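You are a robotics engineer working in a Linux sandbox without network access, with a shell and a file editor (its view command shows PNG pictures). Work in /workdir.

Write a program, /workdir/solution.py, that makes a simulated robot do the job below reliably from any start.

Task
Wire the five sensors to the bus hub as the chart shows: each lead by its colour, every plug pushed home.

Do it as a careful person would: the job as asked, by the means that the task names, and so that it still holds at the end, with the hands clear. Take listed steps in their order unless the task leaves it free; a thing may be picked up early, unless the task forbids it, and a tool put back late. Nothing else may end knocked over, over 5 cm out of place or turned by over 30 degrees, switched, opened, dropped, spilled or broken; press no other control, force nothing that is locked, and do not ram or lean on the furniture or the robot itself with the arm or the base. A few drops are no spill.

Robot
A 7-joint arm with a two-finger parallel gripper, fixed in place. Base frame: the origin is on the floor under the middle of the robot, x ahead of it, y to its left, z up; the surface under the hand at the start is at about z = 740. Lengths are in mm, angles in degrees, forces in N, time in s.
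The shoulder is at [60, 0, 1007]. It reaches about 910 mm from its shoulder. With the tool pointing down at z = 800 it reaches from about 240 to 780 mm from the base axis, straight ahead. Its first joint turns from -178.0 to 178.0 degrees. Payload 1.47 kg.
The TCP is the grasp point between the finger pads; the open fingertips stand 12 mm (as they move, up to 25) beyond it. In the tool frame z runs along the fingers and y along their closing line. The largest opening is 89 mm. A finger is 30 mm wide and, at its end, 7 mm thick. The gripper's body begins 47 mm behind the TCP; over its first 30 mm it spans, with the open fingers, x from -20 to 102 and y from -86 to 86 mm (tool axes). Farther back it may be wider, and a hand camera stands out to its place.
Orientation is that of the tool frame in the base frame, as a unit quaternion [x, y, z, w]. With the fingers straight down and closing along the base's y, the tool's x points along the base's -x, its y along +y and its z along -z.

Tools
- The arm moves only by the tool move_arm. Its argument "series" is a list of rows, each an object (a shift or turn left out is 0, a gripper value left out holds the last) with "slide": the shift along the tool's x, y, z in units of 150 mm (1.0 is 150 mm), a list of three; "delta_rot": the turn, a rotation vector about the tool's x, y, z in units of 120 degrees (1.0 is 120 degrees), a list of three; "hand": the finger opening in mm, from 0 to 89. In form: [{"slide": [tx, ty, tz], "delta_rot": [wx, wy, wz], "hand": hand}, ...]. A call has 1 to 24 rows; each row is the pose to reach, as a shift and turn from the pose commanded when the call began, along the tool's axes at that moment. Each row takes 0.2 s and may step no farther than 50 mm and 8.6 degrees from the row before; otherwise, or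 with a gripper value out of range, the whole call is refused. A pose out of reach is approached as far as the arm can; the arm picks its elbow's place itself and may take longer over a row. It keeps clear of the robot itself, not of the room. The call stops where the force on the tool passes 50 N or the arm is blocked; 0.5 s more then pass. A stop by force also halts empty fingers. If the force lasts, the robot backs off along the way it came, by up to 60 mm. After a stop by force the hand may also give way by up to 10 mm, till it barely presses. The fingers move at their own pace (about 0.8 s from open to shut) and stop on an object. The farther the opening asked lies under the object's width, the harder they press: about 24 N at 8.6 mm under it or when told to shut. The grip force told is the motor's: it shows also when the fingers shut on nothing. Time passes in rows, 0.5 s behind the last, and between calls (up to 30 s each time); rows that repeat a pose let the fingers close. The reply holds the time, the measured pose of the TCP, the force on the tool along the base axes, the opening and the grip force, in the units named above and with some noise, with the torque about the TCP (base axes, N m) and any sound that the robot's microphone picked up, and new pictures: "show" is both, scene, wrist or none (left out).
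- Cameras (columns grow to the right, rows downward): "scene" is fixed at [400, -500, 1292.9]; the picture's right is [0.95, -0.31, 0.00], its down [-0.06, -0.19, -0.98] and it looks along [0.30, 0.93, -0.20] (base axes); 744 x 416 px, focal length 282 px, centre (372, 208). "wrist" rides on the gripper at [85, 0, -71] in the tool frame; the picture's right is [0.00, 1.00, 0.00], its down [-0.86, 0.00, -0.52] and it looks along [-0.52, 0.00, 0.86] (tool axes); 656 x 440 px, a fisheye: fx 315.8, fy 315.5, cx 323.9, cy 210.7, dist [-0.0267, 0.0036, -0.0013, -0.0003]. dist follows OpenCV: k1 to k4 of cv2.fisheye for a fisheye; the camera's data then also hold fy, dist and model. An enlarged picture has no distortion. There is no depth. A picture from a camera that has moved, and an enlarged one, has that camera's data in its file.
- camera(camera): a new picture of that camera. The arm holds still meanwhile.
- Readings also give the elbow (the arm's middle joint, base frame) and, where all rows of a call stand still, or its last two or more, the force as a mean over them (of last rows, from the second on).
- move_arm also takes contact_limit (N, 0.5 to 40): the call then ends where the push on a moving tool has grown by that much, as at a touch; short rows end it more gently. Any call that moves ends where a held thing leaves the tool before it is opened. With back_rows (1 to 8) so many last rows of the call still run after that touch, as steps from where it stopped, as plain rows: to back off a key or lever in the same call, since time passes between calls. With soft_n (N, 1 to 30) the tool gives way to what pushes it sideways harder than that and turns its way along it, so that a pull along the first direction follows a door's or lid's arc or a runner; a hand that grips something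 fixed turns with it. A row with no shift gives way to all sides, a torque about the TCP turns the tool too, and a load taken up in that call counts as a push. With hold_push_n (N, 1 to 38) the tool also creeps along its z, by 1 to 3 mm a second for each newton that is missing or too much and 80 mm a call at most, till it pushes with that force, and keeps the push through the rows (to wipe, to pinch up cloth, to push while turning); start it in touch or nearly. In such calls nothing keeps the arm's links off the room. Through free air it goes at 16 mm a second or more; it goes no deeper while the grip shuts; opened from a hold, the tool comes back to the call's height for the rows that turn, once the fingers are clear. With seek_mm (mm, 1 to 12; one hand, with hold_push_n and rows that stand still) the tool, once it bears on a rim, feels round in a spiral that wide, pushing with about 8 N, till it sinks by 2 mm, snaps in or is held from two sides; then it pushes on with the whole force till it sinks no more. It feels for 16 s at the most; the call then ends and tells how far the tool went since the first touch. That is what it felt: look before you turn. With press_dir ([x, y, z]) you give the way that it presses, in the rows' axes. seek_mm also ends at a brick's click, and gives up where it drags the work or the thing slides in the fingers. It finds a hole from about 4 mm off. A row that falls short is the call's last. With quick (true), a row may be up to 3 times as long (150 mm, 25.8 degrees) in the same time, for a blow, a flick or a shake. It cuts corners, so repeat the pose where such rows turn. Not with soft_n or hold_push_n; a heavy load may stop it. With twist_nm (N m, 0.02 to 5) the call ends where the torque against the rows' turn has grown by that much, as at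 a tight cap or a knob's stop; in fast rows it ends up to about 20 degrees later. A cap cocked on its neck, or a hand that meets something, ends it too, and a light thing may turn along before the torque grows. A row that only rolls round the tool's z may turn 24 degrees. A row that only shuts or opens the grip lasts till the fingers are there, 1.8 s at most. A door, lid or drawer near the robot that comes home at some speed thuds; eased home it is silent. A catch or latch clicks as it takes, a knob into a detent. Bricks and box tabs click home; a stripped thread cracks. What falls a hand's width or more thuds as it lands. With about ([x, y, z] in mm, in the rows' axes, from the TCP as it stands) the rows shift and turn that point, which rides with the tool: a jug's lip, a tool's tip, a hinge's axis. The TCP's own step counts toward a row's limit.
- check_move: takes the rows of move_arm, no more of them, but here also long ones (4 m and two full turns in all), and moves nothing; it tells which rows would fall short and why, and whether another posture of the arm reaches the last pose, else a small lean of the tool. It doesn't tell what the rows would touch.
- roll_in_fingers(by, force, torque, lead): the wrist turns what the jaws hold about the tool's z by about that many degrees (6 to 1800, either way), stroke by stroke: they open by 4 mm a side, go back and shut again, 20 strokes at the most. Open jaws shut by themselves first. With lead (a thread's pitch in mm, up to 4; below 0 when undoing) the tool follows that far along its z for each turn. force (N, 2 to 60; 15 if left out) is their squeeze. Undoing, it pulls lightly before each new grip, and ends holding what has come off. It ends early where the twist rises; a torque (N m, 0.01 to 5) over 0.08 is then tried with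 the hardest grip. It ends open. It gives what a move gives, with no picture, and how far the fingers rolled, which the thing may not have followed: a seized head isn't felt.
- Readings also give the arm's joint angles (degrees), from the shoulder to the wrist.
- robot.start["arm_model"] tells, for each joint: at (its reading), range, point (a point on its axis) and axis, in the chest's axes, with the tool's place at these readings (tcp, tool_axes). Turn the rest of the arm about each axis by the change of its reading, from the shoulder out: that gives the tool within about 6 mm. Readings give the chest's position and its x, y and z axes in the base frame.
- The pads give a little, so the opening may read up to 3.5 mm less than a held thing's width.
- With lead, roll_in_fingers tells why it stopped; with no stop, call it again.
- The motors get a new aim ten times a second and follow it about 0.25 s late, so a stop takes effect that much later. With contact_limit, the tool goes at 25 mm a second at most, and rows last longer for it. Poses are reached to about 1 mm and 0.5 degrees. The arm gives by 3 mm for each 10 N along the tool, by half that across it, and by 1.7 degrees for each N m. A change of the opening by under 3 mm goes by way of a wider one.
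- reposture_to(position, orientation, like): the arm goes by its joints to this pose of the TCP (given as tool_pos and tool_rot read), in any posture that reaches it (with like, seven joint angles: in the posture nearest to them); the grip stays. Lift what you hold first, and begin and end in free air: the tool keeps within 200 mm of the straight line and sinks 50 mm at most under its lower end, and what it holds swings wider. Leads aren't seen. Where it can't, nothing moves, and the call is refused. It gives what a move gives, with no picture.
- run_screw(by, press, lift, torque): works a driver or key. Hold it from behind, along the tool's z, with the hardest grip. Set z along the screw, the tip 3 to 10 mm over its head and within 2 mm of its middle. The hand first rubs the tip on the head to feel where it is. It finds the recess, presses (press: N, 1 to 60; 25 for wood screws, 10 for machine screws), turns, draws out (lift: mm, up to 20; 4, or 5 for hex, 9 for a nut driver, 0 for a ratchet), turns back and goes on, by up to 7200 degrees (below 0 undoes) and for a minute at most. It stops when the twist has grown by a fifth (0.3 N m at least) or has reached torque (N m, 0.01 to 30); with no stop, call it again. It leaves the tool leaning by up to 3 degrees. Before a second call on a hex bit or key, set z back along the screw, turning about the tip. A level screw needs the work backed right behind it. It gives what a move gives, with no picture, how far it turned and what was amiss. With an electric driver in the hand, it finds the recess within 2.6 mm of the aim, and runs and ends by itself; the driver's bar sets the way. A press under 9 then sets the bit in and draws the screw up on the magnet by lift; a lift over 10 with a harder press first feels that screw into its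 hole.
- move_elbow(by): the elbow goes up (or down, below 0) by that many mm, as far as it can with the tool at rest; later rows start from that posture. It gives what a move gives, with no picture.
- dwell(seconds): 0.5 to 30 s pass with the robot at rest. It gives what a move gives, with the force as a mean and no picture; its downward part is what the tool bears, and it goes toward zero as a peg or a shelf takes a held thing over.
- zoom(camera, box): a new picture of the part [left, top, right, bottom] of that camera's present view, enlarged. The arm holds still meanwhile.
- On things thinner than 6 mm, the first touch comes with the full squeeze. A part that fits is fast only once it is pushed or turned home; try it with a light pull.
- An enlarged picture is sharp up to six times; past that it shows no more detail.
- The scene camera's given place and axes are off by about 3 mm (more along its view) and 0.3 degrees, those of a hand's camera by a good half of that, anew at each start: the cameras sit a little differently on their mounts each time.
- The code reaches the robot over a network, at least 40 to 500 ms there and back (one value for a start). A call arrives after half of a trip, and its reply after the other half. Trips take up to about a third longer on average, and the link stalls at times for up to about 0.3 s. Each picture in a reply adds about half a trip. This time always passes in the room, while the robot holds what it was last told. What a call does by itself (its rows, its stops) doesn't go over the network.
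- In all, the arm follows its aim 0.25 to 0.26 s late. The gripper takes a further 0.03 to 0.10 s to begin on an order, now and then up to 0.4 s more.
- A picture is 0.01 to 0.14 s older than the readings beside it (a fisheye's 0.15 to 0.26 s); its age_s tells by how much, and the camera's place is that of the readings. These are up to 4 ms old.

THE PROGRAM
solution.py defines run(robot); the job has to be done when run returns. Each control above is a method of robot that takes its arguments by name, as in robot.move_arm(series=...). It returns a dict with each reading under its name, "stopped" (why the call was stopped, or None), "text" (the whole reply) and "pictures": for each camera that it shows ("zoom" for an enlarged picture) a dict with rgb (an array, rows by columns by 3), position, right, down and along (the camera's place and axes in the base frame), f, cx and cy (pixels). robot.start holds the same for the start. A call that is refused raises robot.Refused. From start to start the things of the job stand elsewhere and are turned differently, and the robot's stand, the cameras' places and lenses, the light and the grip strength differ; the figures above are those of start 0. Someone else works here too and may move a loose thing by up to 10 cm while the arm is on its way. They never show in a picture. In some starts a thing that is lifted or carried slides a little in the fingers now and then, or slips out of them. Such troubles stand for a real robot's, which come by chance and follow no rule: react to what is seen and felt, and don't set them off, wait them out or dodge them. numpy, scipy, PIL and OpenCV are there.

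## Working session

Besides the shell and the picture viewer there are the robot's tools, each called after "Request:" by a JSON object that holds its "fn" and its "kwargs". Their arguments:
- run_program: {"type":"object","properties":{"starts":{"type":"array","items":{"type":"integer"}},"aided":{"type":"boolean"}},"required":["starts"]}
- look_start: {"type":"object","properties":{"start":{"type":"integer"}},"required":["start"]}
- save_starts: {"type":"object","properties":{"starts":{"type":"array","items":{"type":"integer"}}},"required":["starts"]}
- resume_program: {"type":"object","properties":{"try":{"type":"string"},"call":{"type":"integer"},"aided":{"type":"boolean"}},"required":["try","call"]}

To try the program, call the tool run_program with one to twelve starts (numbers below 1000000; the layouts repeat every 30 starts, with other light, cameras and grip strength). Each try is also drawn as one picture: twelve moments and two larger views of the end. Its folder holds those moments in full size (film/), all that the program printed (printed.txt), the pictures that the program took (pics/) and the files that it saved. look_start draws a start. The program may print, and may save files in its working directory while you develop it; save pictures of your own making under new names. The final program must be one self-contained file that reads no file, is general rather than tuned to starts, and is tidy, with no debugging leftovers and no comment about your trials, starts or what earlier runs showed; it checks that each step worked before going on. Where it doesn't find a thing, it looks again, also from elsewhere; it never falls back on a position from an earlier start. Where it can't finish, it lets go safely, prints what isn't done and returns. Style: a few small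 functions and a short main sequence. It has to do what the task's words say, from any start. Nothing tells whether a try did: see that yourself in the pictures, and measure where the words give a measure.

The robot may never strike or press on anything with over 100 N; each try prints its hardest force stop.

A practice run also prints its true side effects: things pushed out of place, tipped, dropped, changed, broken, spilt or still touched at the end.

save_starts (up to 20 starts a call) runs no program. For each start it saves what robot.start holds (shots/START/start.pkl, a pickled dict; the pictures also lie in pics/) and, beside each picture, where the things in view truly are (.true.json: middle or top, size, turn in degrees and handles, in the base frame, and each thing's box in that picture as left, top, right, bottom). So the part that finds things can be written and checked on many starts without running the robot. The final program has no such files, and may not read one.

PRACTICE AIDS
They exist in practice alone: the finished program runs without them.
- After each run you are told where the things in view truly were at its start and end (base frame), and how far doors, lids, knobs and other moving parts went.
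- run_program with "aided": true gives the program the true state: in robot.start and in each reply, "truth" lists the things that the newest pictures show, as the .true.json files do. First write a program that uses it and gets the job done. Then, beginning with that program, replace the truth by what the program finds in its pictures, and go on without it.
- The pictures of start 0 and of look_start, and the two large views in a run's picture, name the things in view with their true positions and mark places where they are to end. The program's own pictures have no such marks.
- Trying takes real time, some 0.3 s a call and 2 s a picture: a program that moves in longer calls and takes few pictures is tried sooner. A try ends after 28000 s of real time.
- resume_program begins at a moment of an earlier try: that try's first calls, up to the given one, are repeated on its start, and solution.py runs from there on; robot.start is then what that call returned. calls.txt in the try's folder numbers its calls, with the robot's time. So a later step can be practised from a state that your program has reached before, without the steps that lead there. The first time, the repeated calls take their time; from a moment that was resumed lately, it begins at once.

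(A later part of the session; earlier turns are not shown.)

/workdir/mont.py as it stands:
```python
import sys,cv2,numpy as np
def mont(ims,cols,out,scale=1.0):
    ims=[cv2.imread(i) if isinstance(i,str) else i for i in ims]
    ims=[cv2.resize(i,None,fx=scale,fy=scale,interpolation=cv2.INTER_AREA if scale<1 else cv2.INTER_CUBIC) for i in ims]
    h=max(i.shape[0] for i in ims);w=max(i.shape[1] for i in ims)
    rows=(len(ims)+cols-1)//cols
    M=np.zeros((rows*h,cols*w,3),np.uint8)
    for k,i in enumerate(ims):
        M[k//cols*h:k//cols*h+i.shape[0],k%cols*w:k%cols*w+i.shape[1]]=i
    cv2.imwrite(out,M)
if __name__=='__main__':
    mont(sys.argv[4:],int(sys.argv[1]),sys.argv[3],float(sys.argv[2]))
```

Request:
{"fn": "run_program", "kwargs": {"starts": [50010,50011,50012,50013,50014,50015,50016,50017,50018,50019,50020,50021]}}

```text
start 50010: the program ran to its end; ended at 835 s after 421 calls; force stops 0; side effects: none; picture: runs/031_start50010/film.png
truly, at the start (base frame, mm): red lead middle [203.0, 510.0, 742.0]; red plug middle [234.0, 636.0, 746.0], turned -24.0 degrees; red plug middle [278.0, 617.0, 746.0], turned -24.0 degrees; yellow lead middle [436.0, 204.0, 742.0]; yellow plug middle [453.0, 333.0, 746.0], turned -18.0 degrees; yellow plug middle [499.0, 318.0, 746.0], turned -18.0 degrees; green lead middle [411.0, 351.0, 742.0]; green plug middle [494.0, 450.0, 746.0], turned -51.0 degrees; green plug middle [525.0, 413.0, 746.0], turned -51.0 degrees; blue lead middle [161.0, 605.0, 742.0]; blue plug middle [183.0, 733.0, 746.0], turned -20.0 degrees; blue plug middle [228.0, 716.0, 746.0], turned -20.0 degrees; black lead middle [344.0, 405.0, 742.0]; black plug middle [397.0, 524.0, 746.0], turned -35.0 degrees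; black plug middle [437.0, 497.0, 746.0], turned -35.0 degrees
truly, at the end (base frame, mm): red lead middle [201.0, 580.0, 754.0]; red plug middle [260.0, 699.0, 772.0], turned -45.0 degrees; red plug middle [317.0, 642.0, 772.0], turned -45.0 degrees; yellow lead middle [355.0, 451.0, 757.0]; yellow plug middle [342.0, 617.0, 772.0], turned -45.0 degrees; yellow plug middle [522.0, 437.0, 772.0], turned -45.0 degrees; green lead middle [208.0, 587.0, 758.0]; green plug middle [211.0, 748.0, 772.0], turned -45.0 degrees; green plug middle [366.0, 593.0, 772.0], turned -45.0 degrees; blue lead middle [404.0, 401.0, 757.0]; blue plug middle [391.0, 568.0, 772.0], turned -45.0 degrees; blue plug middle [571.0, 387.0, 772.0], turned -45.0 degrees; black lead middle [353.0, 429.0, 753.0]; black plug middle [416.0, 543.0, 772.0], turned -45.0 degrees; black plug middle [472.0, 486.0, 772.0], turned -45.0 degrees
All ten plugs are home.

start 50011: the program ran to its end; ended at 1011 s after 521 calls; force stops 0; side effects: none; picture: runs/031_start50011/film.png
truly, at the start (base frame, mm): red lead middle [197.0, 545.0, 742.0]; red plug middle [296.0, 629.0, 746.0], turned -61.0 degrees; red plug middle [320.0, 587.0, 746.0], turned -61.0 degrees; yellow lead middle [432.0, 321.0, 742.0]; yellow plug middle [548.0, 380.0, 746.0], turned -74.0 degrees; yellow plug middle [561.0, 334.0, 746.0], turned -74.0 degrees; green lead middle [338.0, 356.0, 742.0]; green plug middle [431.0, 446.0, 746.0], turned -56.0 degrees; green plug middle [457.0, 406.0, 746.0], turned -56.0 degrees; blue lead middle [98.0, 613.0, 742.0]; blue plug middle [147.0, 734.0, 746.0], turned -33.0 degrees; blue plug middle [187.0, 708.0, 746.0], turned -33.0 degrees; black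 lead middle [249.0, 427.0, 742.0]; black plug middle [333.0, 526.0, 746.0], turned -51.0 degrees; black plug middle [363.0, 488.0, 746.0], turned -51.0 degrees
truly, at the end (base frame, mm): red lead middle [202.0, 580.0, 754.0]; red plug middle [260.0, 699.0, 772.0], turned -45.0 degrees; red plug middle [317.0, 642.0, 772.0], turned -45.0 degrees; yellow lead middle [355.0, 451.0, 756.0]; yellow plug middle [342.0, 617.0, 772.0], turned -45.0 degrees; yellow plug middle [522.0, 437.0, 772.0], turned -45.0 degrees; green lead middle [208.0, 588.0, 758.0]; green plug middle [211.0, 748.0, 772.0], turned -45.0 degrees; green plug middle [366.0, 593.0, 772.0], turned -45.0 degrees; blue lead middle [403.0, 402.0, 756.0]; blue plug middle [391.0, 568.0, 772.0], turned -45.0 degrees; blue plug middle [571.0, 387.0, 772.0], turned -45.0 degrees; black lead middle [356.0, 426.0, 752.0]; black plug middle [416.0, 543.0, 772.0], turned -45.0 degrees; black plug middle [472.0, 486.0, 772.0], turned -45.0 degrees
The green lead didn't get to its lane at this attempt.
All ten plugs are home.

start 50012: the program ran to its end; ended at 2230 s after 1007 calls; force stops 1, the hardest at 59 N; side effects: none; picture: runs/031_start50012/film.png
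truly, at the start (base frame, mm): red lead middle [248.0, 485.0, 742.0]; red plug middle [285.0, 610.0, 746.0], turned -26.0 degrees; red plug middle [327.0, 588.0, 746.0], turned -28.0 degrees; yellow lead middle [447.0, 160.0, 742.0]; yellow plug middle [475.0, 286.0, 746.0], turned -23.0 degrees; yellow plug middle [519.0, 268.0, 746.0], turned -23.0 degrees; green lead middle [338.0, 407.0, 742.0]; green plug middle [456.0, 460.0, 746.0], turned -76.0 degrees; green plug middle [467.0, 414.0, 746.0], turned -76.0 degrees; blue lead middle [88.0, 524.0, 742.0]; blue plug middle [178.0, 618.0, 746.0], turned -54.0 degrees; blue plug middle [205.0, 579.0, 746.0], turned -54.0 degrees; black lead middle [295.0, 458.0, 744.0]; black plug middle [392.0, 544.0, 746.0], turned -57.0 degrees; black plug middle [416.0, 507.0, 746.0], turned -60.0 degrees
truly, at the end (base frame, mm): red lead middle [248.0, 538.0, 762.0]; red plug middle [295.0, 663.0, 772.0], turned -52.0 degrees; red plug middle [352.0, 607.0, 772.0], turned 157.0 degrees; yellow lead middle [391.0, 415.0, 753.0]; yellow plug middle [377.0, 582.0, 772.0], turned -45.0 degrees; yellow plug middle [557.0, 401.0, 772.0], turned -45.0 degrees; green lead middle [246.0, 548.0, 760.0]; green plug middle [246.0, 712.0, 772.0], turned -45.0 degrees; green plug middle [401.0, 556.0, 772.0], turned -45.0 degrees; blue lead middle [439.0, 366.0, 756.0]; blue plug middle [426.0, 532.0, 772.0], turned -45.0 degrees; blue plug middle [607.0, 352.0, 772.0], turned -45.0 degrees; black lead middle [385.0, 397.0, 754.0]; black plug middle [451.0, 508.0, 772.0], turned -45.0 degrees; black plug middle [508.0, 451.0, 772.0], turned -45.0 degrees
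The green lead didn't get to its lane at this attempt.
The green plug for port A didn't go in at this attempt.
The red plug for port 1 didn't go in at this attempt.
The red plug for port 1 didn't go in at this attempt.
The red lead didn't get to its lane at this attempt.
All ten plugs are home.

start 50013: the program ran to its end; ended at 883 s after 468 calls; force stops 0; side effects: none; picture: runs/031_start50013/film.png
truly, at the start (base frame, mm): red lead middle [405.0, 246.0, 742.0]; red plug middle [532.0, 274.0, 746.0], turned -88.0 degrees; red plug middle [533.0, 226.0, 746.0], turned -88.0 degrees; yellow lead middle [310.0, -38.0, 742.0]; yellow plug middle [439.0, -48.0, 746.0], turned -105.0 degrees; yellow plug middle [427.0, -94.0, 746.0], turned -105.0 degrees; green lead middle [348.0, 41.0, 742.0]; green plug middle [475.0, 70.0, 746.0], turned -88.0 degrees; green plug middle [476.0, 22.0, 746.0], turned -88.0 degrees; blue lead middle [378.0, 380.0, 742.0]; blue plug middle [507.0, 395.0, 746.0], turned -94.0 degrees; blue plug middle [504.0, 347.0, 746.0], turned -94.0 degrees; black lead middle [424.0, 172.0, 742.0]; black plug middle [554.0, 179.0, 746.0], turned -98.0 degrees; black plug middle [547.0, 131.0, 746.0], turned -98.0 degrees
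truly, at the end (base frame, mm): red lead middle [452.0, 267.0, 754.0]; red plug middle [578.0, 310.0, 772.0], turned -90.0 degrees; red plug middle [578.0, 230.0, 772.0], turned -90.0 degrees; yellow lead middle [470.0, 68.0, 757.0]; yellow plug middle [578.0, 195.0, 772.0], turned -90.0 degrees; yellow plug middle [578.0, -60.0, 772.0], turned -90.0 degrees; green lead middle [462.0, 268.0, 758.0]; green plug middle [578.0, 380.0, 772.0], turned -90.0 degrees; green plug middle [578.0, 160.0, 772.0], turned -90.0 degrees; blue lead middle [469.0, -1.0, 756.0]; blue plug middle [578.0, 125.0, 772.0], turned -90.0 degrees; blue plug middle [578.0, -130.0, 772.0], turned -90.0 degrees; black lead middle [453.0, 48.0, 753.0]; black plug middle [578.0, 90.0, 772.0], turned -90.0 degrees; black plug middle [578.0, 10.0, 772.0], turned -90.0 degrees
All ten plugs are home.

start 50014: the program ran to its end; ended at 1444 s after 610 calls; force stops 0; side effects: none; picture: runs/031_start50014/film.png
truly, at the start (base frame, mm): red lead middle [267.0, 273.0, 742.0]; red plug middle [298.0, 399.0, 746.0], turned -25.0 degrees; red plug middle [342.0, 378.0, 746.0], turned -25.0 degrees; yellow lead middle [529.0, 132.0, 742.0]; yellow plug middle [604.0, 238.0, 746.0], turned -46.0 degrees; yellow plug middle [638.0, 204.0, 746.0], turned -46.0 degrees; green lead middle [420.0, 241.0, 742.0]; green plug middle [498.0, 345.0, 746.0], turned -47.0 degrees; green plug middle [530.0, 310.0, 746.0], turned -47.0 degrees; blue lead middle [156.0, 406.0, 742.0]; blue plug middle [211.0, 523.0, 746.0], turned -36.0 degrees; blue plug middle [250.0, 495.0, 746.0], turned -36.0 degrees; black lead middle [337.0, 342.0, 743.0]; black plug middle [419.0, 441.0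, 746.0], turned -52.0 degrees; black plug middle [449.0, 403.0, 746.0], turned -52.0 degrees
truly, at the end (base frame, mm): red lead middle [273.0, 438.0, 754.0]; red plug middle [331.0, 557.0, 772.0], turned -45.0 degrees; red plug middle [387.0, 500.0, 772.0], turned -45.0 degrees; yellow lead middle [426.0, 309.0, 756.0]; yellow plug middle [412.0, 476.0, 772.0], turned -45.0 degrees; yellow plug middle [592.0, 296.0, 772.0], turned -45.0 degrees; green lead middle [279.0, 446.0, 758.0]; green plug middle [281.0, 607.0, 772.0], turned -45.0 degrees; green plug middle [437.0, 451.0, 772.0], turned -45.0 degrees; blue lead middle [474.0, 260.0, 757.0]; blue plug middle [462.0, 426.0, 772.0], turned -45.0 degrees; blue plug middle [642.0, 246.0, 772.0], turned -45.0 degrees; black lead middle [429.0, 284.0, 753.0]; black plug middle [486.0, 402.0, 772.0], turned -45.0 degrees; black plug middle [543.0, 345.0, 772.0], turned -45.0 degrees
All ten plugs are home.

start 50015: the program ran to its end; ended at 1659 s after 803 calls; force stops 0; side effects: none; picture: runs/031_start50015/film.png
truly, at the start (base frame, mm): red lead middle [207.0, 441.0, 743.0]; red plug middle [228.0, 569.0, 746.0], turned -22.0 degrees; red plug middle [274.0, 552.0, 746.0], turned -17.0 degrees; yellow lead middle [328.0, 207.0, 741.0]; yellow plug middle [378.0, 326.0, 746.0], turned -34.0 degrees; yellow plug middle [418.0, 300.0, 746.0], turned -34.0 degrees; green lead middle [321.0, 387.0, 742.0]; green plug middle [419.0, 472.0, 746.0], turned -60.0 degrees; green plug middle [443.0, 431.0, 746.0], turned -60.0 degrees; blue lead middle [77.0, 623.0, 742.0]; blue plug middle [137.0, 738.0, 746.0], turned -38.0 degrees; blue plug middle [175.0, 708.0, 746.0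], turned -38.0 degrees; black lead middle [251.0, 478.0, 744.0]; black plug middle [343.0, 582.0, 746.0], turned -51.0 degrees; black plug middle [361.0, 527.0, 746.0], turned -43.0 degrees
truly, at the end (base frame, mm): red lead middle [236.0, 576.0, 764.0]; red plug middle [317.0, 642.0, 772.0], turned 140.0 degrees; red plug middle [260.0, 698.0, 772.0], turned 135.0 degrees; yellow lead middle [355.0, 451.0, 754.0]; yellow plug middle [342.0, 617.0, 772.0], turned -45.0 degrees; yellow plug middle [522.0, 437.0, 772.0], turned -45.0 degrees; green lead middle [209.0, 588.0, 760.0]; green plug middle [211.0, 748.0, 772.0], turned -45.0 degrees; green plug middle [366.0, 593.0, 772.0], turned -45.0 degrees; blue lead middle [403.0, 401.0, 758.0]; blue plug middle [391.0, 568.0, 772.0], turned -45.0 degrees; blue plug middle [571.0, 388.0, 772.0], turned -45.0 degrees; black lead middle [356.0, 425.0, 755.0]; black plug middle [416.0, 543.0, 772.0], turned -45.0 degrees; black plug middle [472.0, 486.0, 772.0], turned -45.0 degrees
The red plug for port B didn't go in at this attempt.
The red plug for port 1 didn't go in at this attempt.
The red plug for port 1 didn't go in at this attempt.
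The red plug for port 1 didn't go in at this attempt.
The red plug for port 1 didn't go in at this attempt.
All ten plugs are home.

start 50016: the program ran to its end; ended at 1245 s after 634 calls; force stops 0; side effects: none; picture: runs/031_start50016/film.png
truly, at the start (base frame, mm): red lead middle [226.0, 464.0, 742.0]; red plug middle [336.0, 533.0, 746.0], turned -69.0 degrees; red plug middle [354.0, 488.0, 746.0], turned -69.0 degrees; yellow lead middle [510.0, 241.0, 743.0]; yellow plug middle [589.0, 343.0, 746.0], turned -48.0 degrees; yellow plug middle [621.0, 307.0, 746.0], turned -48.0 degrees; green lead middle [447.0, 278.0, 743.0]; green plug middle [466.0, 406.0, 746.0], turned -17.0 degrees; green plug middle [512.0, 391.0, 746.0], turned -25.0 degrees; blue lead middle [174.0, 532.0, 742.0]; blue plug middle [243.0, 642.0, 746.0], turned -43.0 degrees; blue plug middle [278.0, 610.0, 746.0], turned -43.0 degrees; black lead middle [335.0, 377.0, 742.0]; black plug middle [413.0, 481.0, 746.0], turned -47.0 degrees; black plug middle [446.0, 446.0, 746.0], turned -47.0 degrees
truly, at the end (base frame, mm): red lead middle [273.0, 509.0, 754.0]; red plug middle [331.0, 628.0, 772.0], turned -45.0 degrees; red plug middle [387.0, 571.0, 772.0], turned -45.0 degrees; yellow lead middle [428.0, 379.0, 753.0]; yellow plug middle [412.0, 547.0, 772.0], turned -45.0 degrees; yellow plug middle [593.0, 366.0, 772.0], turned -45.0 degrees; green lead middle [279.0, 517.0, 757.0]; green plug middle [282.0, 677.0, 772.0], turned -45.0 degrees; green plug middle [437.0, 522.0, 772.0], turned -45.0 degrees; blue lead middle [474.0, 330.0, 758.0]; blue plug middle [462.0, 497.0, 772.0], turned -45.0 degrees; blue plug middle [642.0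, 317.0, 772.0], turned -45.0 degrees; black lead middle [424.0, 358.0, 754.0]; black plug middle [486.0, 472.0, 772.0], turned -45.0 degrees; black plug middle [543.0, 416.0, 772.0], turned -45.0 degrees
The yellow plug for port 2 didn't go in at this attempt.
All ten plugs are home.

start 50017: the program ran to its end; ended at 1139 s after 581 calls; force stops 0; side effects: none; picture: runs/031_start50017/film.png
truly, at the start (base frame, mm): red lead middle [285.0, 424.0, 742.0]; red plug middle [309.0, 552.0, 746.0], turned -21.0 degrees; red plug middle [354.0, 534.0, 746.0], turned -21.0 degrees; yellow lead middle [471.0, 220.0, 742.0]; yellow plug middle [558.0, 316.0, 746.0], turned -53.0 degrees; yellow plug middle [588.0, 278.0, 746.0], turned -53.0 degrees; green lead middle [258.0, 281.0, 742.0]; green plug middle [339.0, 383.0, 746.0], turned -49.0 degrees; green plug middle [370.0, 346.0, 746.0], turned -49.0 degrees; blue lead middle [159.0, 494.0, 742.0]; blue plug middle [191.0, 620.0, 746.0], turned -25.0 degrees; blue plug middle [235.0, 600.0, 746.0], turned -25.0 degrees; black lead middle [365.0, 362.0, 746.0]; black plug middle [379.0, 489.0, 746.0], turned -15.0 degrees; black plug middle [425.0, 476.0, 746.0], turned -15.0 degrees
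truly, at the end (base frame, mm): red lead middle [271.0, 511.0, 754.0]; red plug middle [331.0, 628.0, 772.0], turned -45.0 degrees; red plug middle [387.0, 571.0, 772.0], turned -45.0 degrees; yellow lead middle [426.0, 381.0, 755.0]; yellow plug middle [412.0, 547.0, 772.0], turned -45.0 degrees; yellow plug middle [593.0, 366.0, 772.0], turned -45.0 degrees; green lead middle [277.0, 518.0, 757.0]; green plug middle [282.0, 677.0, 772.0], turned -44.0 degrees; green plug middle [437.0, 522.0, 772.0], turned -45.0 degrees; blue lead middle [473.0, 331.0, 758.0]; blue plug middle [462.0, 497.0, 772.0], turned -45.0 degrees; blue plug middle [642.0, 317.0, 772.0], turned -45.0 degrees; black lead middle [424.0, 358.0, 755.0]; black plug middle [487.0, 472.0, 772.0], turned -45.0 degrees; black plug middle [543.0, 416.0, 772.0], turned -45.0 degrees
The red lead didn't get to its lane at this attempt.
All ten plugs are home.

start 50018: the program ran to its end; ended at 847 s after 461 calls; force stops 0; side effects: none; picture: runs/031_start50018/film.png
truly, at the start (base frame, mm): red lead middle [440.0, 211.0, 743.0]; red plug middle [566.0, 186.0, 746.0], turned -117.0 degrees; red plug middle [548.0, 140.0, 746.0], turned -107.0 degrees; yellow lead middle [356.0, -217.0, 742.0]; yellow plug middle [462.0, -142.0, 746.0], turned -65.0 degrees; yellow plug middle [482.0, -186.0, 746.0], turned -65.0 degrees; green lead middle [368.0, -99.0, 742.0]; green plug middle [484.0, -40.0, 746.0], turned -74.0 degrees; green plug middle [497.0, -86.0, 746.0], turned -74.0 degrees; blue lead middle [439.0, 189.0, 744.0]; blue plug middle [530.0, 285.0, 746.0], turned -59.0 degrees; blue plug middle [556.0, 242.0, 746.0], turned -52.0 degrees; black lead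 middle [364.0, 2.0, 742.0]; black plug middle [477.0, 67.0, 746.0], turned -71.0 degrees; black plug middle [493.0, 21.0, 746.0], turned -71.0 degrees; orange brush block middle [440.0, 425.0, 777.0], turned -90.0 degrees
truly, at the end (base frame, mm): red lead middle [452.0, 167.0, 754.0]; red plug middle [578.0, 210.0, 772.0], turned -90.0 degrees; red plug middle [578.0, 130.0, 772.0], turned -90.0 degrees; yellow lead middle [470.0, -36.0, 780.0]; yellow plug middle [578.0, 95.0, 772.0], turned -90.0 degrees; yellow plug middle [578.0, -160.0, 772.0], turned -90.0 degrees; green lead middle [462.0, 169.0, 759.0]; green plug middle [578.0, 280.0, 772.0], turned -89.0 degrees; green plug middle [578.0, 60.0, 772.0], turned -90.0 degrees; blue lead middle [470.0, -99.0, 780.0]; blue plug middle [578.0, 25.0, 772.0], turned -90.0 degrees; blue plug middle [578.0, -230.0, 772.0], turned -90.0 degrees; black lead middle [463.0, -51.0, 763.0]; black plug middle [578.0, -10.0, 772.0], turned -90.0 degrees; black plug middle [578.0, -90.0, 772.0], turned -90.0 degrees
All ten plugs are home.

start 50019: the program ran to its end; ended at 936 s after 488 calls; force stops 0; side effects: none; picture: runs/031_start50019/film.png
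truly, at the start (base frame, mm): red lead middle [279.0, 343.0, 742.0]; red plug middle [332.0, 464.0, 746.0], turned -32.0 degrees; red plug middle [366.0, 434.0, 746.0], turned -35.0 degrees; yellow lead middle [467.0, 204.0, 742.0]; yellow plug middle [566.0, 289.0, 746.0], turned -60.0 degrees; yellow plug middle [590.0, 247.0, 746.0], turned -60.0 degrees; green lead middle [320.0, 231.0, 742.0]; green plug middle [431.0, 298.0, 746.0], turned -69.0 degrees; green plug middle [448.0, 253.0, 746.0], turned -69.0 degrees; blue lead middle [144.0, 507.0, 742.0]; blue plug middle [226.0, 607.0, 746.0], turned -50.0 degrees; blue plug middle [257.0, 571.0, 746.0], turned -50.0 degrees; black lead middle [359.0, 311.0, 743.0]; black plug middle [460.0, 395.0, 746.0], turned -58.0 degrees; black plug middle [481.0, 352.0, 746.0], turned -66.0 degrees
truly, at the end (base frame, mm): red lead middle [273.0, 438.0, 754.0]; red plug middle [331.0, 557.0, 772.0], turned -45.0 degrees; red plug middle [387.0, 501.0, 772.0], turned -45.0 degrees; yellow lead middle [426.0, 309.0, 757.0]; yellow plug middle [412.0, 476.0, 772.0], turned -45.0 degrees; yellow plug middle [593.0, 296.0, 772.0], turned -45.0 degrees; green lead middle [279.0, 446.0, 757.0]; green plug middle [281.0, 607.0, 772.0], turned -45.0 degrees; green plug middle [437.0, 451.0, 772.0], turned -45.0 degrees; blue lead middle [474.0, 260.0, 756.0]; blue plug middle [462.0, 426.0, 772.0], turned -45.0 degrees; blue plug middle [642.0, 246.0, 772.0], turned -45.0 degrees; black lead middle [424.0, 287.0, 753.0]; black plug middle [486.0, 402.0, 772.0], turned -45.0 degrees; black plug middle [543.0, 345.0, 772.0], turned -45.0 degrees
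All ten plugs are home.

start 50020: the program ran to its end; ended at 1210 s after 580 calls; force stops 0; side effects: none; picture: runs/031_start50020/film.png
truly, at the start (base frame, mm): red lead middle [150.0, 541.0, 746.0]; red plug middle [253.0, 617.0, 746.0], turned -63.0 degrees; red plug middle [275.0, 575.0, 746.0], turned -63.0 degrees; yellow lead middle [414.0, 248.0, 742.0]; yellow plug middle [466.0, 367.0, 746.0], turned -34.0 degrees; yellow plug middle [506.0, 339.0, 746.0], turned -34.0 degrees; green lead middle [288.0, 391.0, 742.0]; green plug middle [385.0, 480.0, 746.0], turned -61.0 degrees; green plug middle [408.0, 438.0, 746.0], turned -61.0 degrees; blue lead middle [41.0, 498.0, 742.0]; blue plug middle [109.0, 608.0, 746.0], turned -42.0 degrees; blue plug middle [145.0, 576.0, 746.0], turned -42.0 degrees; black lead middle [160.0, 407.0, 742.0]; black plug middle [270.0, 476.0, 746.0], turned -68.0 degrees; black plug middle [288.0, 432.0, 746.0], turned -68.0 degrees; knurled ring nut middle [-103.0, 661.0, 746.0], turned -45.0 degrees
truly, at the end (base frame, mm): red lead middle [159.0, 554.0, 758.0]; red plug middle [225.0, 663.0, 772.0], turned -45.0 degrees; red plug middle [281.0, 607.0, 772.0], turned -45.0 degrees; yellow lead middle [319.0, 416.0, 758.0]; yellow plug middle [306.0, 582.0, 772.0], turned -45.0 degrees; yellow plug middle [486.0, 402.0, 772.0], turned -45.0 degrees; green lead middle [174.0, 552.0, 754.0]; green plug middle [175.0, 713.0, 772.0], turned -45.0 degrees; green plug middle [331.0, 557.0, 772.0], turned -45.0 degrees; blue lead middle [368.0, 366.0, 757.0]; blue plug middle [356.0, 532.0, 772.0], turned -45.0 degrees; blue plug middle [536.0, 352.0, 772.0], turned -45.0 degrees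; black lead middle [320.0, 391.0, 753.0]; black plug middle [380.0, 508.0, 772.0], turned -45.0 degrees; black plug middle [437.0, 451.0, 772.0], turned -45.0 degrees
The green lead didn't get to its lane at this attempt.
All ten plugs are home.

start 50021: the program ran to its end; ended at 1321 s after 579 calls; force stops 0; side effects: none; picture: runs/031_start50021/film.png
truly, at the start (base frame, mm): red lead middle [94.0, 491.0, 744.0]; red plug middle [202.0, 567.0, 746.0], turned -55.0 degrees; red plug middle [215.0, 520.0, 746.0], turned -63.0 degrees; yellow lead middle [396.0, 230.0, 742.0]; yellow plug middle [487.0, 323.0, 746.0], turned -55.0 degrees; yellow plug middle [515.0, 284.0, 746.0], turned -55.0 degrees; green lead middle [268.0, 328.0, 742.0]; green plug middle [353.0, 427.0, 746.0], turned -51.0 degrees; green plug middle [383.0, 389.0, 746.0], turned -51.0 degrees; blue lead middle [105.0, 468.0, 743.0]; blue plug middle [97.0, 598.0, 746.0], turned -13.0 degrees; blue plug middle [146.0, 592.0, 746.0], turned -8.0 degrees; black lead middle [247.0, 436.0, 742.0]; black plug middle [312.0, 549.0, 746.0], turned -40.0 degrees; black plug middle [348.0, 518.0, 746.0], turned -40.0 degrees
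truly, at the end (base frame, mm): red lead middle [163.0, 549.0, 757.0]; red plug middle [281.0, 607.0, 772.0], turned 135.0 degrees; red plug middle [225.0, 663.0, 772.0], turned 135.0 degrees; yellow lead middle [319.0, 415.0, 756.0]; yellow plug middle [306.0, 582.0, 772.0], turned -45.0 degrees; yellow plug middle [486.0, 402.0, 772.0], turned -45.0 degrees; green lead middle [172.0, 552.0, 758.0]; green plug middle [175.0, 713.0, 772.0], turned -45.0 degrees; green plug middle [331.0, 557.0, 772.0], turned -45.0 degrees; blue lead middle [368.0, 366.0, 757.0]; blue plug middle [356.0, 532.0, 772.0], turned -45.0 degrees; blue plug middle [536.0, 352.0, 772.0], turned -45.0 degrees; black lead middle [318.0, 393.0, 753.0]; black plug middle [380.0, 507.0, 772.0], turned -44.0 degrees; black plug middle [437.0, 451.0, 772.0], turned -45.0 degrees
All ten plugs are home.
```

View /workdir/runs/031_start50012/film.png

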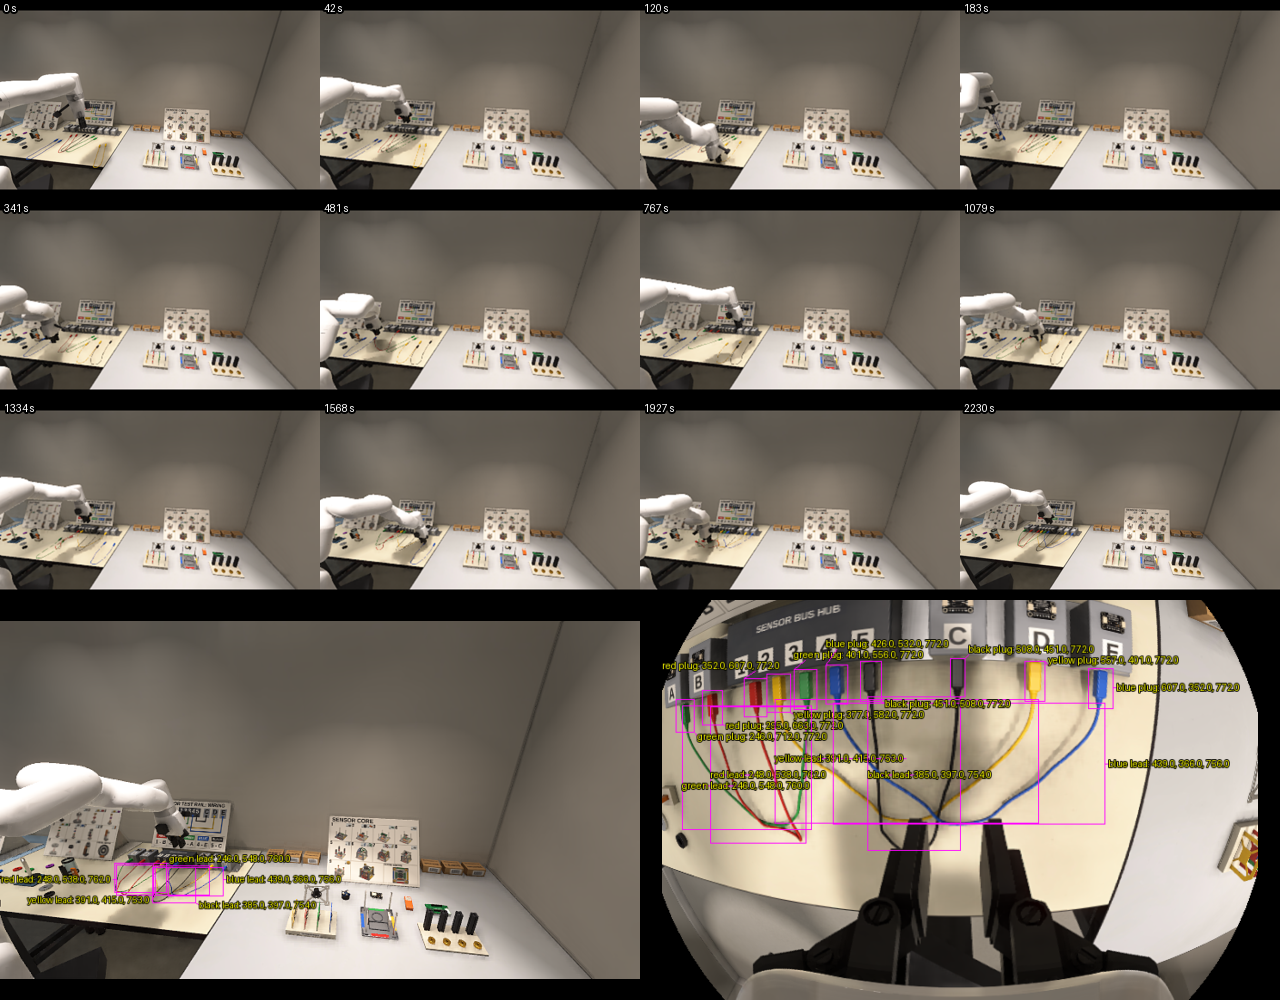

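```bash
cd /workdir && cat t_last.py && ls runs/031_start50012 | head && head -c 1500 runs/031_start50012/calls.txt && grep -n -i "force\|stop" runs/031_start50012/calls.txt | head -20
```

```text
import sys,glob,cv2,numpy as np
from mont import mont
ims=[]
for a in sys.argv[1:]:
    d,k=a.split(':'); f=sorted(glob.glob('runs/'+d.replace('_','_start')+'/pics/*wrist.png'))
    im=cv2.imread(f[-10+'B12DA34E5C'.index(k)])[10:210,180:470]; im=cv2.resize(im,None,fx=2,fy=2,interpolation=cv2.INTER_CUBIC)
    cv2.putText(im,a,(4,390),0,0.8,(255,0,0),2); ims.append(im)
mont(ims,3,'v/a.png',1.0)
calls.txt
film
film.png
pics
printed.txt
solution.py
1 1.2 s dwell
2 1.4 s camera
3 5.7 s reposture_to
4 7.0 s dwell
5 7.3 s camera
6 10.8 s reposture_to
7 12.1 s dwell
8 12.4 s camera
9 14.3 s reposture_to
10 15.5 s dwell
11 15.8 s camera
12 17.5 s reposture_to
13 18.8 s dwell
14 19.0 s camera
15 22.9 s reposture_to
16 24.1 s dwell
17 24.4 s camera
18 26.2 s reposture_to
19 27.5 s dwell
20 27.7 s camera
21 33.8 s reposture_to
22 35.0 s dwell
23 35.3 s camera
24 35.7 s zoom
25 37.8 s move_arm
26 41.4 s reposture_to
27 42.7 s dwell
28 42.9 s camera
29 47.1 s reposture_to
30 48.4 s dwell
31 48.6 s camera
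32 51.4 s reposture_to
33 52.7 s dwell
34 53.0 s camera
35 55.2 s reposture_to
36 56.5 s dwell
37 56.8 s camera
38 64.4 s reposture_to
39 65.7 s dwell
40 66.0 s camera
41 68.4 s reposture_to
42 69.9 s move_arm
43 72.2 s move_arm
44 75.2 s move_arm
45 76.4 s move_arm
46 78.2 s move_arm
47 93.4 s move_arm
48 99.9 s move_arm
49 120.1 s move_arm
50 121.5 s move_arm
51 123.3 s move_arm
52 124.7 s move_arm
53 127.3 s reposture_to
54 128.6 s dwell
55 128.8 s camera
56 132.2 s reposture_to
57 133.5 s dwell
58 133.8 s camera
59 136.2 s reposture_to
60 137.5 s dwell
61 137.8 s camera
62 139.8 s reposture_to
63 141.1 s dwell
64 141.4 s camera
65 150.0 s reposture_to
66 151.2 s dwell
67 151.5 s camera
68 155.5 s reposture_to
69 156.9 s move_arm
70 158.1 s move_arm
71 159.3 s move_arm
72 161.7 s move_arm
73 164.7 s move_arm
74 165.9 s move_arm
75 167.5 s move_arm
76 182.7 s move_arm
77 187.8 s move_arm
78 208.0 s move_arm
79 209.3 s move_arm
```

```bash
cd /workdir && awk 'NF>4' runs/031_start50012/calls.txt | head; cat runs/031_start50012/printed.txt; ls runs/031_start50012/film; cat mk.sh; cat lg.py; cat src/00_dbg*; ls runs/031_start50012/pics | wc -l; ls runs/031_start50012/pics | tail -4
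```

```text
The green lead didn't get to its lane at this attempt.
The green plug for port A didn't go in at this attempt.
The red plug for port 1 didn't go in at this attempt.
The red plug for port 1 didn't go in at this attempt.
The red lead didn't get to its lane at this attempt.
All ten plugs are home.
00_0s.png
01_42s.png
02_120s.png
03_183s.png
04_341s.png
05_481s.png
06_767s.png
07_1079s.png
08_1334s.png
09_1568s.png
10_1927s.png
11_2230s.png
#!/bin/sh
cat src/10_head.py src/00_dbg.py src/[2-8]*.py "$@" > solution.py
import sys,re
def show(d,lo=0,hi=1e9,full=False):
    out='';last=None;t=0
    for l in open(d+'/log.txt'):
        l=l.rstrip()
        if l.startswith('      .'):
            m=re.search(r"\] (\[['\"].*)$",l)
            e=m.group(1) if m else ''
            if e!=last and e and lo<=t<=hi:
                for k,w in (('pop','POP'),('left the tool','SLIP'),('out of reach','REACH'),('blocked','BLOCK'),('passed','FORCE'),('thud','THUD'),('short','SHORT')):
                    if k in e: out+=' <'+w+'>'
                if 'changed by as much' in e: out+='^'
            last=e; continue
        t,_,r=l.partition(' '); t=float(t)
        if not lo<=t<=hi: continue
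        if r.startswith('pic '):
            out=re.sub(r' #\d+$','',out)+' #'+r.split()[1]; continue
        if r.startswith('SEEN'):
            if full: out+='\n   '+r
            continue
        r=r.replace(', ',',')
        if r.startswith('trouble'):
            w=r.split(); r=f'@{re.sub(r"[.]\d+","",w[7])}{float(w[8]):.0f}'+(f' T{float(w[1]):.0f}/{w[2][:2]}/{w[3]}' if float(w[1])>15 else '')+(f' sc{float(w[5]):.2f}' if float(w[5])<0.85 else '')
        elif r.startswith('down'):
            v=eval(r[5:]); r=f'dn{v[2]:.1f}' if abs(v[2])>1.2 else ''
        elif r.startswith('shut'): r='' if abs(float(r[5:])-12)<0.6 else r
        elif r.startswith('stage1'):
            v=eval(r[7:]); r=f's1 {v[1]:.0f}' if v[1]>8 else ''
        elif r.startswith('pushed'):
            v=eval(r.split()[1]); r=('snap' if 'snap' in r else 'NOSNAP')+(f'{v[1]:.0f}' if abs(v[1]+1)>2 else '')
        elif r.startswith('port '):
            w=r.split(); r=f'{w[1]}:{float(w[4]):.1f}'+(f'(sc{float(w[2]):.2f},{float(w[3]):.1f})' if float(w[2])<0.85 or abs(float(w[3]))>1.5 else '')
        elif r.startswith('hook'): r=f'HOOK{float(r[5:]):.0f}' if float(r[5:])>15 else ''
        elif r.startswith('tug'): r='TUG'+re.sub(r'[.]\d+','',r[3:])
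        elif r.startswith('spot at'): r=r[8:].replace('.0','').replace(' bend ','b')
        elif r.startswith(('done','spot','wires','carried True')): r=''
        r=re.sub(r'(\.\d\d)\d+',r'\1',r)
        if r.startswith('plan'): out+=f'\n{t:.0f} '+(r if full else ' '.join(r.split()[:3]))
        elif r.startswith('====='):
            w=r.split(); g=complex(w[3]); out+=f"\n{t:.0f} {w[1][:3]}{'LR'[int(w[2])]}"+(f'>{g.real:.0f},{g.imag:.0f}' if g.imag!=14 else '')
        elif r: out+=' '+r
    print(d[5:],out if full else out.replace('\n',' | '))
for d in sys.argv[1:]:
    if d!='-f':
        d,*r=d.split(':'); show('runs/'+d.replace('_','_start'),*map(float,r),full='-f' in sys.argv)
import pickle, time
_LOG = open('log.txt', 'w'); _PICS = []; _T = [0.0]
def dbg(*a):
    print(f'{_T[0]:.0f}', *[np.round(x, 2).tolist() if isinstance(x, (np.ndarray, float, np.floating)) else x for x in a], file=_LOG, flush=True)
def dbg_reply(arm):
    r = arm.reply; _T[0] = r['t']
    ex = [l for l in r['text'].split('\n') if l.split(':')[0] not in ('t', 'tool_pos', 'tool_rot', 'ft_force', 'ft_torque', 'opening', 'grasp_force', 'joint angles', 'elbow', 'chest position', 'chest axes', 'mean force') and not l.startswith('joints')]
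    print('      .', r['t'], r['tool_pos'], 'F', np.round(arm.force, 1).tolist(), 'o', r['opening'], 'q', np.round(r['joint angles']).astype(int).tolist(), [e[:110] for e in ex] or '', file=_LOG, flush=True)
def dbg_pic(arm, cam):
    n = len(_PICS); _PICS.append(0)
    arm.truth = getattr(arm.robot, 'truth', None)
    d = {k: v for k, v in cam.items() if k != 'rgb'}
    d.update(png=cv2.imencode('.png', cam['rgb'])[1].tobytes(), pos=arm.pos, axes=arm.axes, opening=arm.opening, truth=arm.truth, t=_T[0], rail=getattr(arm, 'dbg_rail', None))
    with open('pics.pkl', 'ab') as f: pickle.dump(d, f)
    dbg('pic', n, cam.get('model', 'zoom'))
    cam['n'] = n
    return cam
class Spy:
    def __init__(s, r): s._r = r; s.start = r.start; s.Refused = r.Refused; s.truth = r.start.get('truth'); s.calls = 0
    def __getattr__(s, n):
        def f(**k):
            s.calls += 1
            o = getattr(s._r, n)(**k)
            if 'truth' in o: s.truth = o['truth']
            return o
        return f
def dbg_plan(costs, to_go):
    st = [0] * to_go.ndim; out = []
    for _ in range(20):
        opts = []
        for this, (axis, lift, lay, plug) in costs.items():
            B = lambda a, s: np.broadcast_to(a, to_go.shape)[tuple(s)]
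            for k in range(1, to_go.shape[axis]):
                s2 = list(st); s2[axis] = k; last = k == to_go.shape[axis] - 1
                c = B(plug, st) if last else B(lift, st) + B(lay, s2)
                opts.append((c + to_go[tuple(s2)], c, s2, COLOURS[this][:3] + ('' if last else f'>{LANES[k-1]:.0f}')))
        best = min(opts, key=lambda o: o[0])
        if not np.isfinite(best[0]): break
        st = best[2]; out.append(f'{best[3]}({best[1]:.1f})')
    dbg('plan', round(float(to_go.flat[0]), 1), len(out), ' '.join(out))
382
981_wrist.json
981_wrist.png
984_wrist.json
984_wrist.png
```

```bash
cd /workdir && python - <<'E'
import re
L=[l.split() for l in open('runs/031_start50012/calls.txt')]
# compress
out=[];prev=None
pic=0
for l in L:
    n,t,_,c=l[:4]
    if c in('camera','zoom'): pic+=1
    out.append((int(n),float(t),c,pic))
s='';last=0
for n,t,c,p in out:
    d=t-last;last=t
    if c=='reposture_to': s+=f' R'
    elif c=='dwell': pass
    elif c in('camera','zoom'): s+=f'p{p}'
    else:
        if not s.rstrip().endswith(tuple('0123456789.')) or s.split()[-1].startswith('R'): s+=f'\n[{n}]'
        s+=f' {d:.1f}'
print(s)
E
```

```text
p1 Rp2 Rp3 Rp4 Rp5 Rp6 Rp7 Rp8p9
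[25] 2.1 Rp10 Rp11 Rp12 Rp13 Rp14 R
[42] 1.5 2.3 3.0 1.2 1.8 15.2 6.5 20.2 1.4 1.8 1.4 Rp15 Rp16 Rp17 Rp18 Rp19 R
[69] 1.4 1.2 1.2 2.4 3.0 1.2 1.6 15.2 5.1 20.2 1.3 1.8 1.5 Rp20 Rp21 Rp22 Rp23 Rp24 R
[98] 1.4 2.3 1.3 3.0 1.2 1.4 15.1 13.6 20.3 1.4 1.8 1.3 Rp25 Rp26 Rp27 Rp28 Rp29 R
[126] 1.4 2.4 3.0 1.2 1.6 15.2 2.7 20.2 1.4 1.8 1.4 Rp30 Rp31 Rp32 Rp33 Rp34
[152] 2.6 2.3 3.4 1.6 3.5 3.6 2.6 1.5 1.3 2.2 2.0 1.2 1.4 1.8 Rp35 Rp36 Rp37 Rp38
[178] 1.9 3.2 1.2 3.1 1.6 3.5 3.9 2.7 1.3 1.5 1.9 2.0 1.2 1.4 1.9 Rp39 Rp40 Rp41 Rp42 Rp43 Rp44 R
[212] 1.4 1.9 2.4 2.8 1.2 1.4 1.6 1.8 1.4 Rp45 Rp46 Rp47 Rp48 Rp49 R
[237] 1.3 1.3 2.4 1.2 3.0 1.2 1.6 15.2 4.1 20.3 1.4 1.9 1.3 Rp50 Rp51 Rp52 Rp53 Rp54 Rp55
[268] 1.7 1.1 1.2 2.4 3.2 1.6 1.2 3.4 8.4 2.6 1.4 1.4 1.6 3.8 1.2 1.4 1.2 1.4 1.6 17.2 1.2 1.8 1.2 1.6 1.2 1.6 1.7 Rp56 Rp57 Rp58 Rp59 Rp60 Rp61 Rp62 Rp63
[319] 2.3 1.2 2.4 3.2 1.4 1.6 17.2 1.2 2.4 2.4 4.2 1.2 3.2 1.6 1.4 1.8 Rp64 R Rp65 Rp66 Rp67 Rp68 Rp69 Rp70 R
[358] 1.4 1.2 2.4 3.0 1.2 2.0 15.2 7.3 20.1 1.4 1.8 1.3 Rp71 Rp72 Rp73 Rp74 Rp75 R
[386] 1.4 2.4 3.0 1.2 1.6 15.2 6.1 20.2 1.4 1.8 1.4 Rp76 Rp77 Rp78 Rp79 Rp80
[412] 2.5 1.2 2.4 1.2 3.2 1.6 3.5 5.6 2.6 1.4 1.4 1.9 4.8 1.1 1.4 1.8 Rp81 Rp82 Rp83
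[437] 2.0 2.4 3.2 1.9 3.5 4.9 2.7 1.3 1.4 1.9 4.3 1.2 2.0 1.9 Rp84 Rp85 Rp86 Rp87 Rp88 Rp89
[469] 2.5 1.2 2.4 1.2 1.2 1.2 3.1 1.7 3.5 8.8 2.5 1.4 1.4 1.7 4.7 1.2 1.4 1.8 Rp90 Rp91 Rp92
[496] 1.9 1.2 1.1 2.4 3.2 1.4 3.4 7.2 1.2 2.6 1.3 1.4 2.0 2.0 1.2 1.4 1.7 Rp93 Rp94 Rp95 Rp96 Rp97 Rp98 R
[532] 1.4 2.3 3.2 1.2 1.3 15.9 24.6 20.2 1.4 1.9 1.4 Rp99 Rp100 Rp101 Rp102 Rp103 R
[559] 1.4 1.2 1.3 2.5 1.2 3.1 1.2 1.6 15.2 6.2 20.0 1.3 1.9 1.4 Rp104 Rp105 Rp106 Rp107 Rp108
[588] 1.8 1.1 1.2 2.4 3.2 1.4 3.4 10.2 1.2 2.8 1.4 1.4 1.9 2.1 1.2 1.4 1.8 Rp109 Rp110 Rp111 Rp112
[617] 2.0 2.4 1.2 1.1 1.2 1.2 3.2 1.7 3.5 4.0 1.2 2.6 1.3 1.4 1.8 3.6 1.2 1.4 2.1 Rp113 Rp114 Rp115 Rp116 Rp117 Rp118
[654] 2.0 1.2 2.4 1.1 1.2 1.2 1.2 3.1 1.7 3.4 10.7 1.2 2.6 1.4 1.4 1.9 4.3 1.2 1.3 1.8 Rp119 Rp120 Rp121
[683] 1.9 2.4 3.2 1.6 3.5 4.2 2.6 1.4 1.4 2.0 1.9 1.2 1.4 1.9 Rp122 Rp123
[703] 2.4 1.2 1.2 2.4 3.2 1.6 1.6 1.8 Rp124
[714] 1.8 2.3 1.3 3.2 1.4 2.4 2.1 2.8 1.7 1.6 1.7 Rp125 Rp126 Rp127 Rp128 Rp129 Rp130 Rp131 Rp132 Rp133 Rp134 Rp135 Rp136 Rp137 R
[765] 1.4 2.4 1.2 2.9 1.3 2.3 15.0 8.4 20.1 1.3 1.8 1.4 Rp138 Rp139 Rp140 Rp141 Rp142 Rp143 Rp144 Rp145
[801] 2.0 3.1 1.2 2.6 1.4 1.8 Rp146 Rp147 Rp148 Rp149 Rp150 Rp151 Rp152 Rp153 Rp154 Rp155
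[837] 2.5 2.4 3.2 1.2 1.3 1.4 3.6 1.4 1.7 1.4 Rp156 Rp157 Rp158 Rp159 Rp160 Rp161 Rp162 R
[869] 1.4 1.2 2.1 1.2 1.8 1.2 Rp163 Rp164 Rp165 Rp166 Rp167 Rp168 Rp169 R
[897] 1.4 1.2 2.4 1.1 3.0 1.2 1.3 14.9 8.4 20.1 1.4 1.8 1.4 Rp170 Rp171 Rp172 Rp173 Rp174
[925] 2.0 1.2 2.4 1.2 3.2 1.5 3.5 8.5 1.1 1.2 2.6 1.4 1.4 2.1 2.0 1.2 1.4 1.8 1.2 Rp175 Rp176 Rp177 Rp178
[956] 1.9 2.0 1.1 2.4 1.2 1.2 3.2 1.5 3.5 6.1 2.6 1.5 1.4 2.0 2.1 1.2 1.4 1.8 Rp179 Rp180 Rp181 Rp182 Rp183 Rp184 Rp185 Rp186 Rp187 Rp188 Rp189
[1007] 2.4
```

```bash
cd /workdir && cat mont.py | head -20 && python - <<'E'
import glob,cv2
from mont import mont
f=sorted(glob.glob('runs/031_start50012/pics/*.png'))
print(len(f),f[:3])
f=[x for x in f if 'scene' not in x]
print(len(f))
import re
want=[700,713,763,800,836,867]
ims=[]
for w in want:
    g=min(f,key=lambda x:abs(int(re.search(r'/(\d+)_[a-z]+.png',x).group(1))-w))
    im=cv2.imread(g); cv2.putText(im,g.split('/')[-1],(4,430),0,0.8,(255,0,0),2); ims.append(im)
mont(ims,2,'v/a.png',1.0)
E
```

```text
import sys,cv2,numpy as np
def mont(ims,cols,out,scale=1.0):
    ims=[cv2.imread(i) if isinstance(i,str) else i for i in ims]
    ims=[cv2.resize(i,None,fx=scale,fy=scale,interpolation=cv2.INTER_AREA if scale<1 else cv2.INTER_CUBIC) for i in ims]
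    h=max(i.shape[0] for i in ims);w=max(i.shape[1] for i in ims)
    rows=(len(ims)+cols-1)//cols
    M=np.zeros((rows*h,cols*w,3),np.uint8)
    for k,i in enumerate(ims):
        M[k//cols*h:k//cols*h+i.shape[0],k%cols*w:k%cols*w+i.shape[1]]=i
    cv2.imwrite(out,M)
if __name__=='__main__':
    mont(sys.argv[4:],int(sys.argv[1]),sys.argv[3],float(sys.argv[2]))
191 ['runs/031_start50012/pics/000_scene.png', 'runs/031_start50012/pics/000_wrist.png', 'runs/031_start50012/pics/002_wrist.png']
190
```

View /workdir/v/a.png

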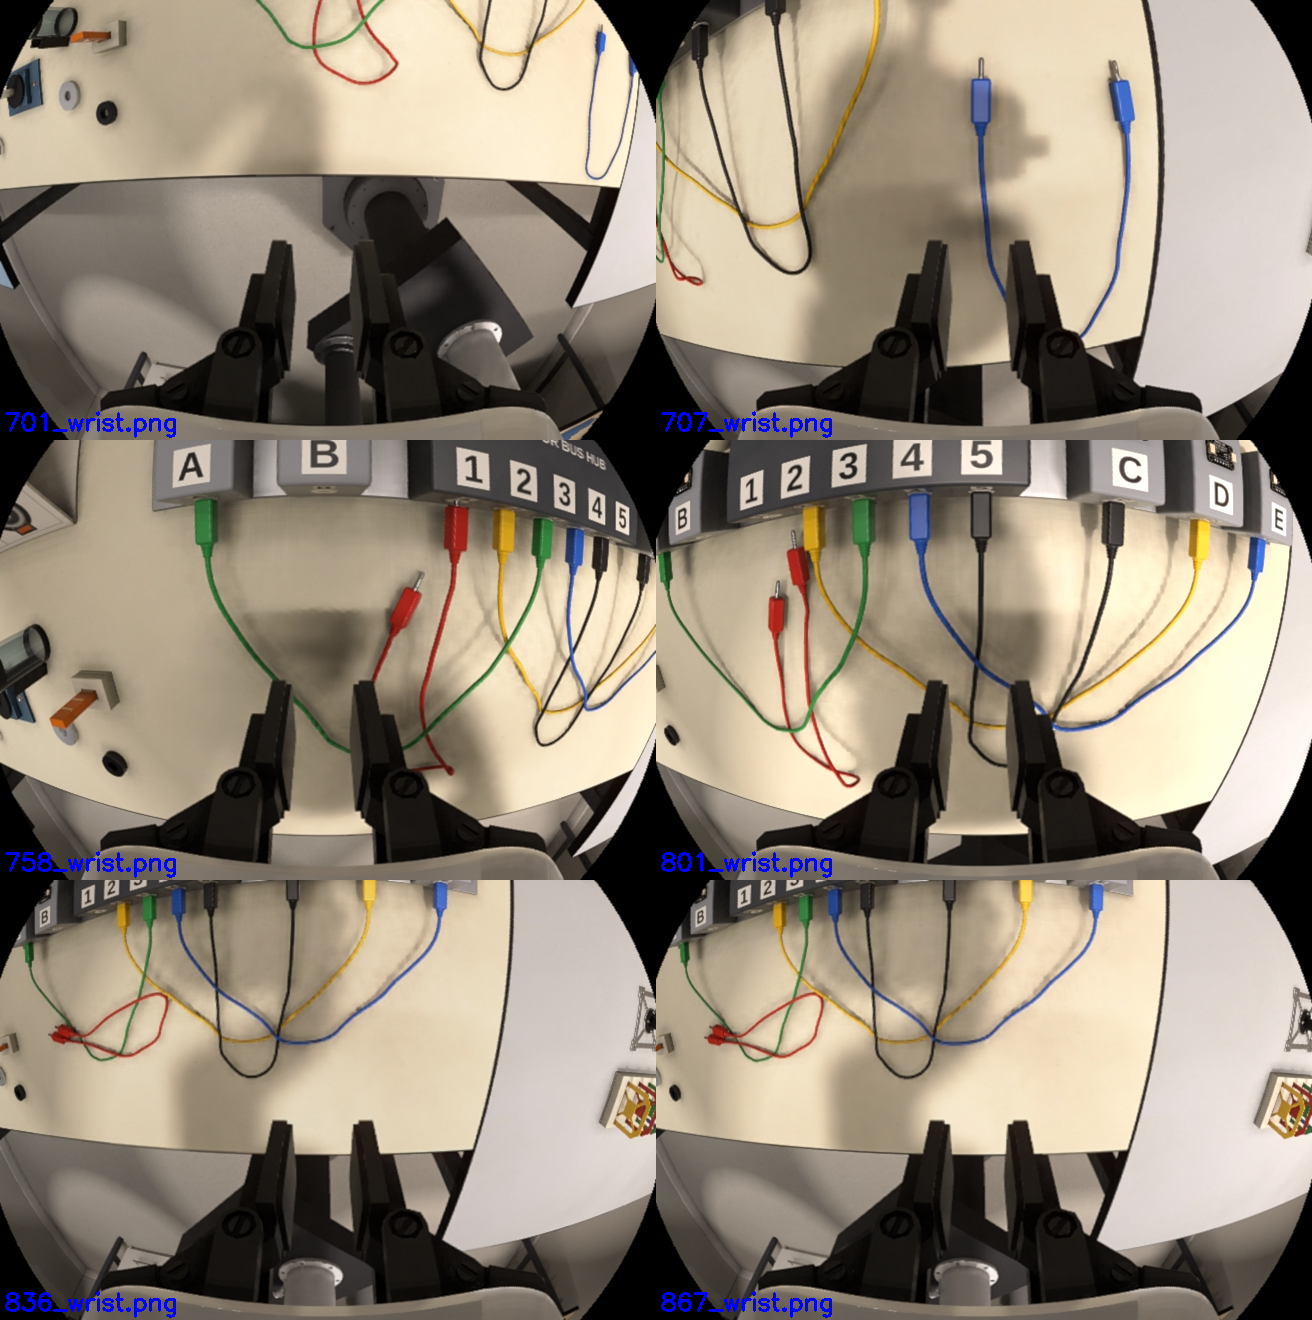

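```bash
cd /workdir && python - <<'E'
import glob,cv2
from mont import mont
f=[x for x in sorted(glob.glob('runs/031_start50012/pics/*.png')) if 'scene' not in x]
ims=[]
for p in [122,123,124,137,145,155,162,169,174]:
    g=f[p]
    im=cv2.imread(g); cv2.putText(im,f'p{p} '+g.split('/')[-1],(4,430),0,0.8,(255,0,0),2); ims.append(im)
mont(ims,3,'v/a.png',0.8)
E
./mk.sh
```

```text
(no output)
```

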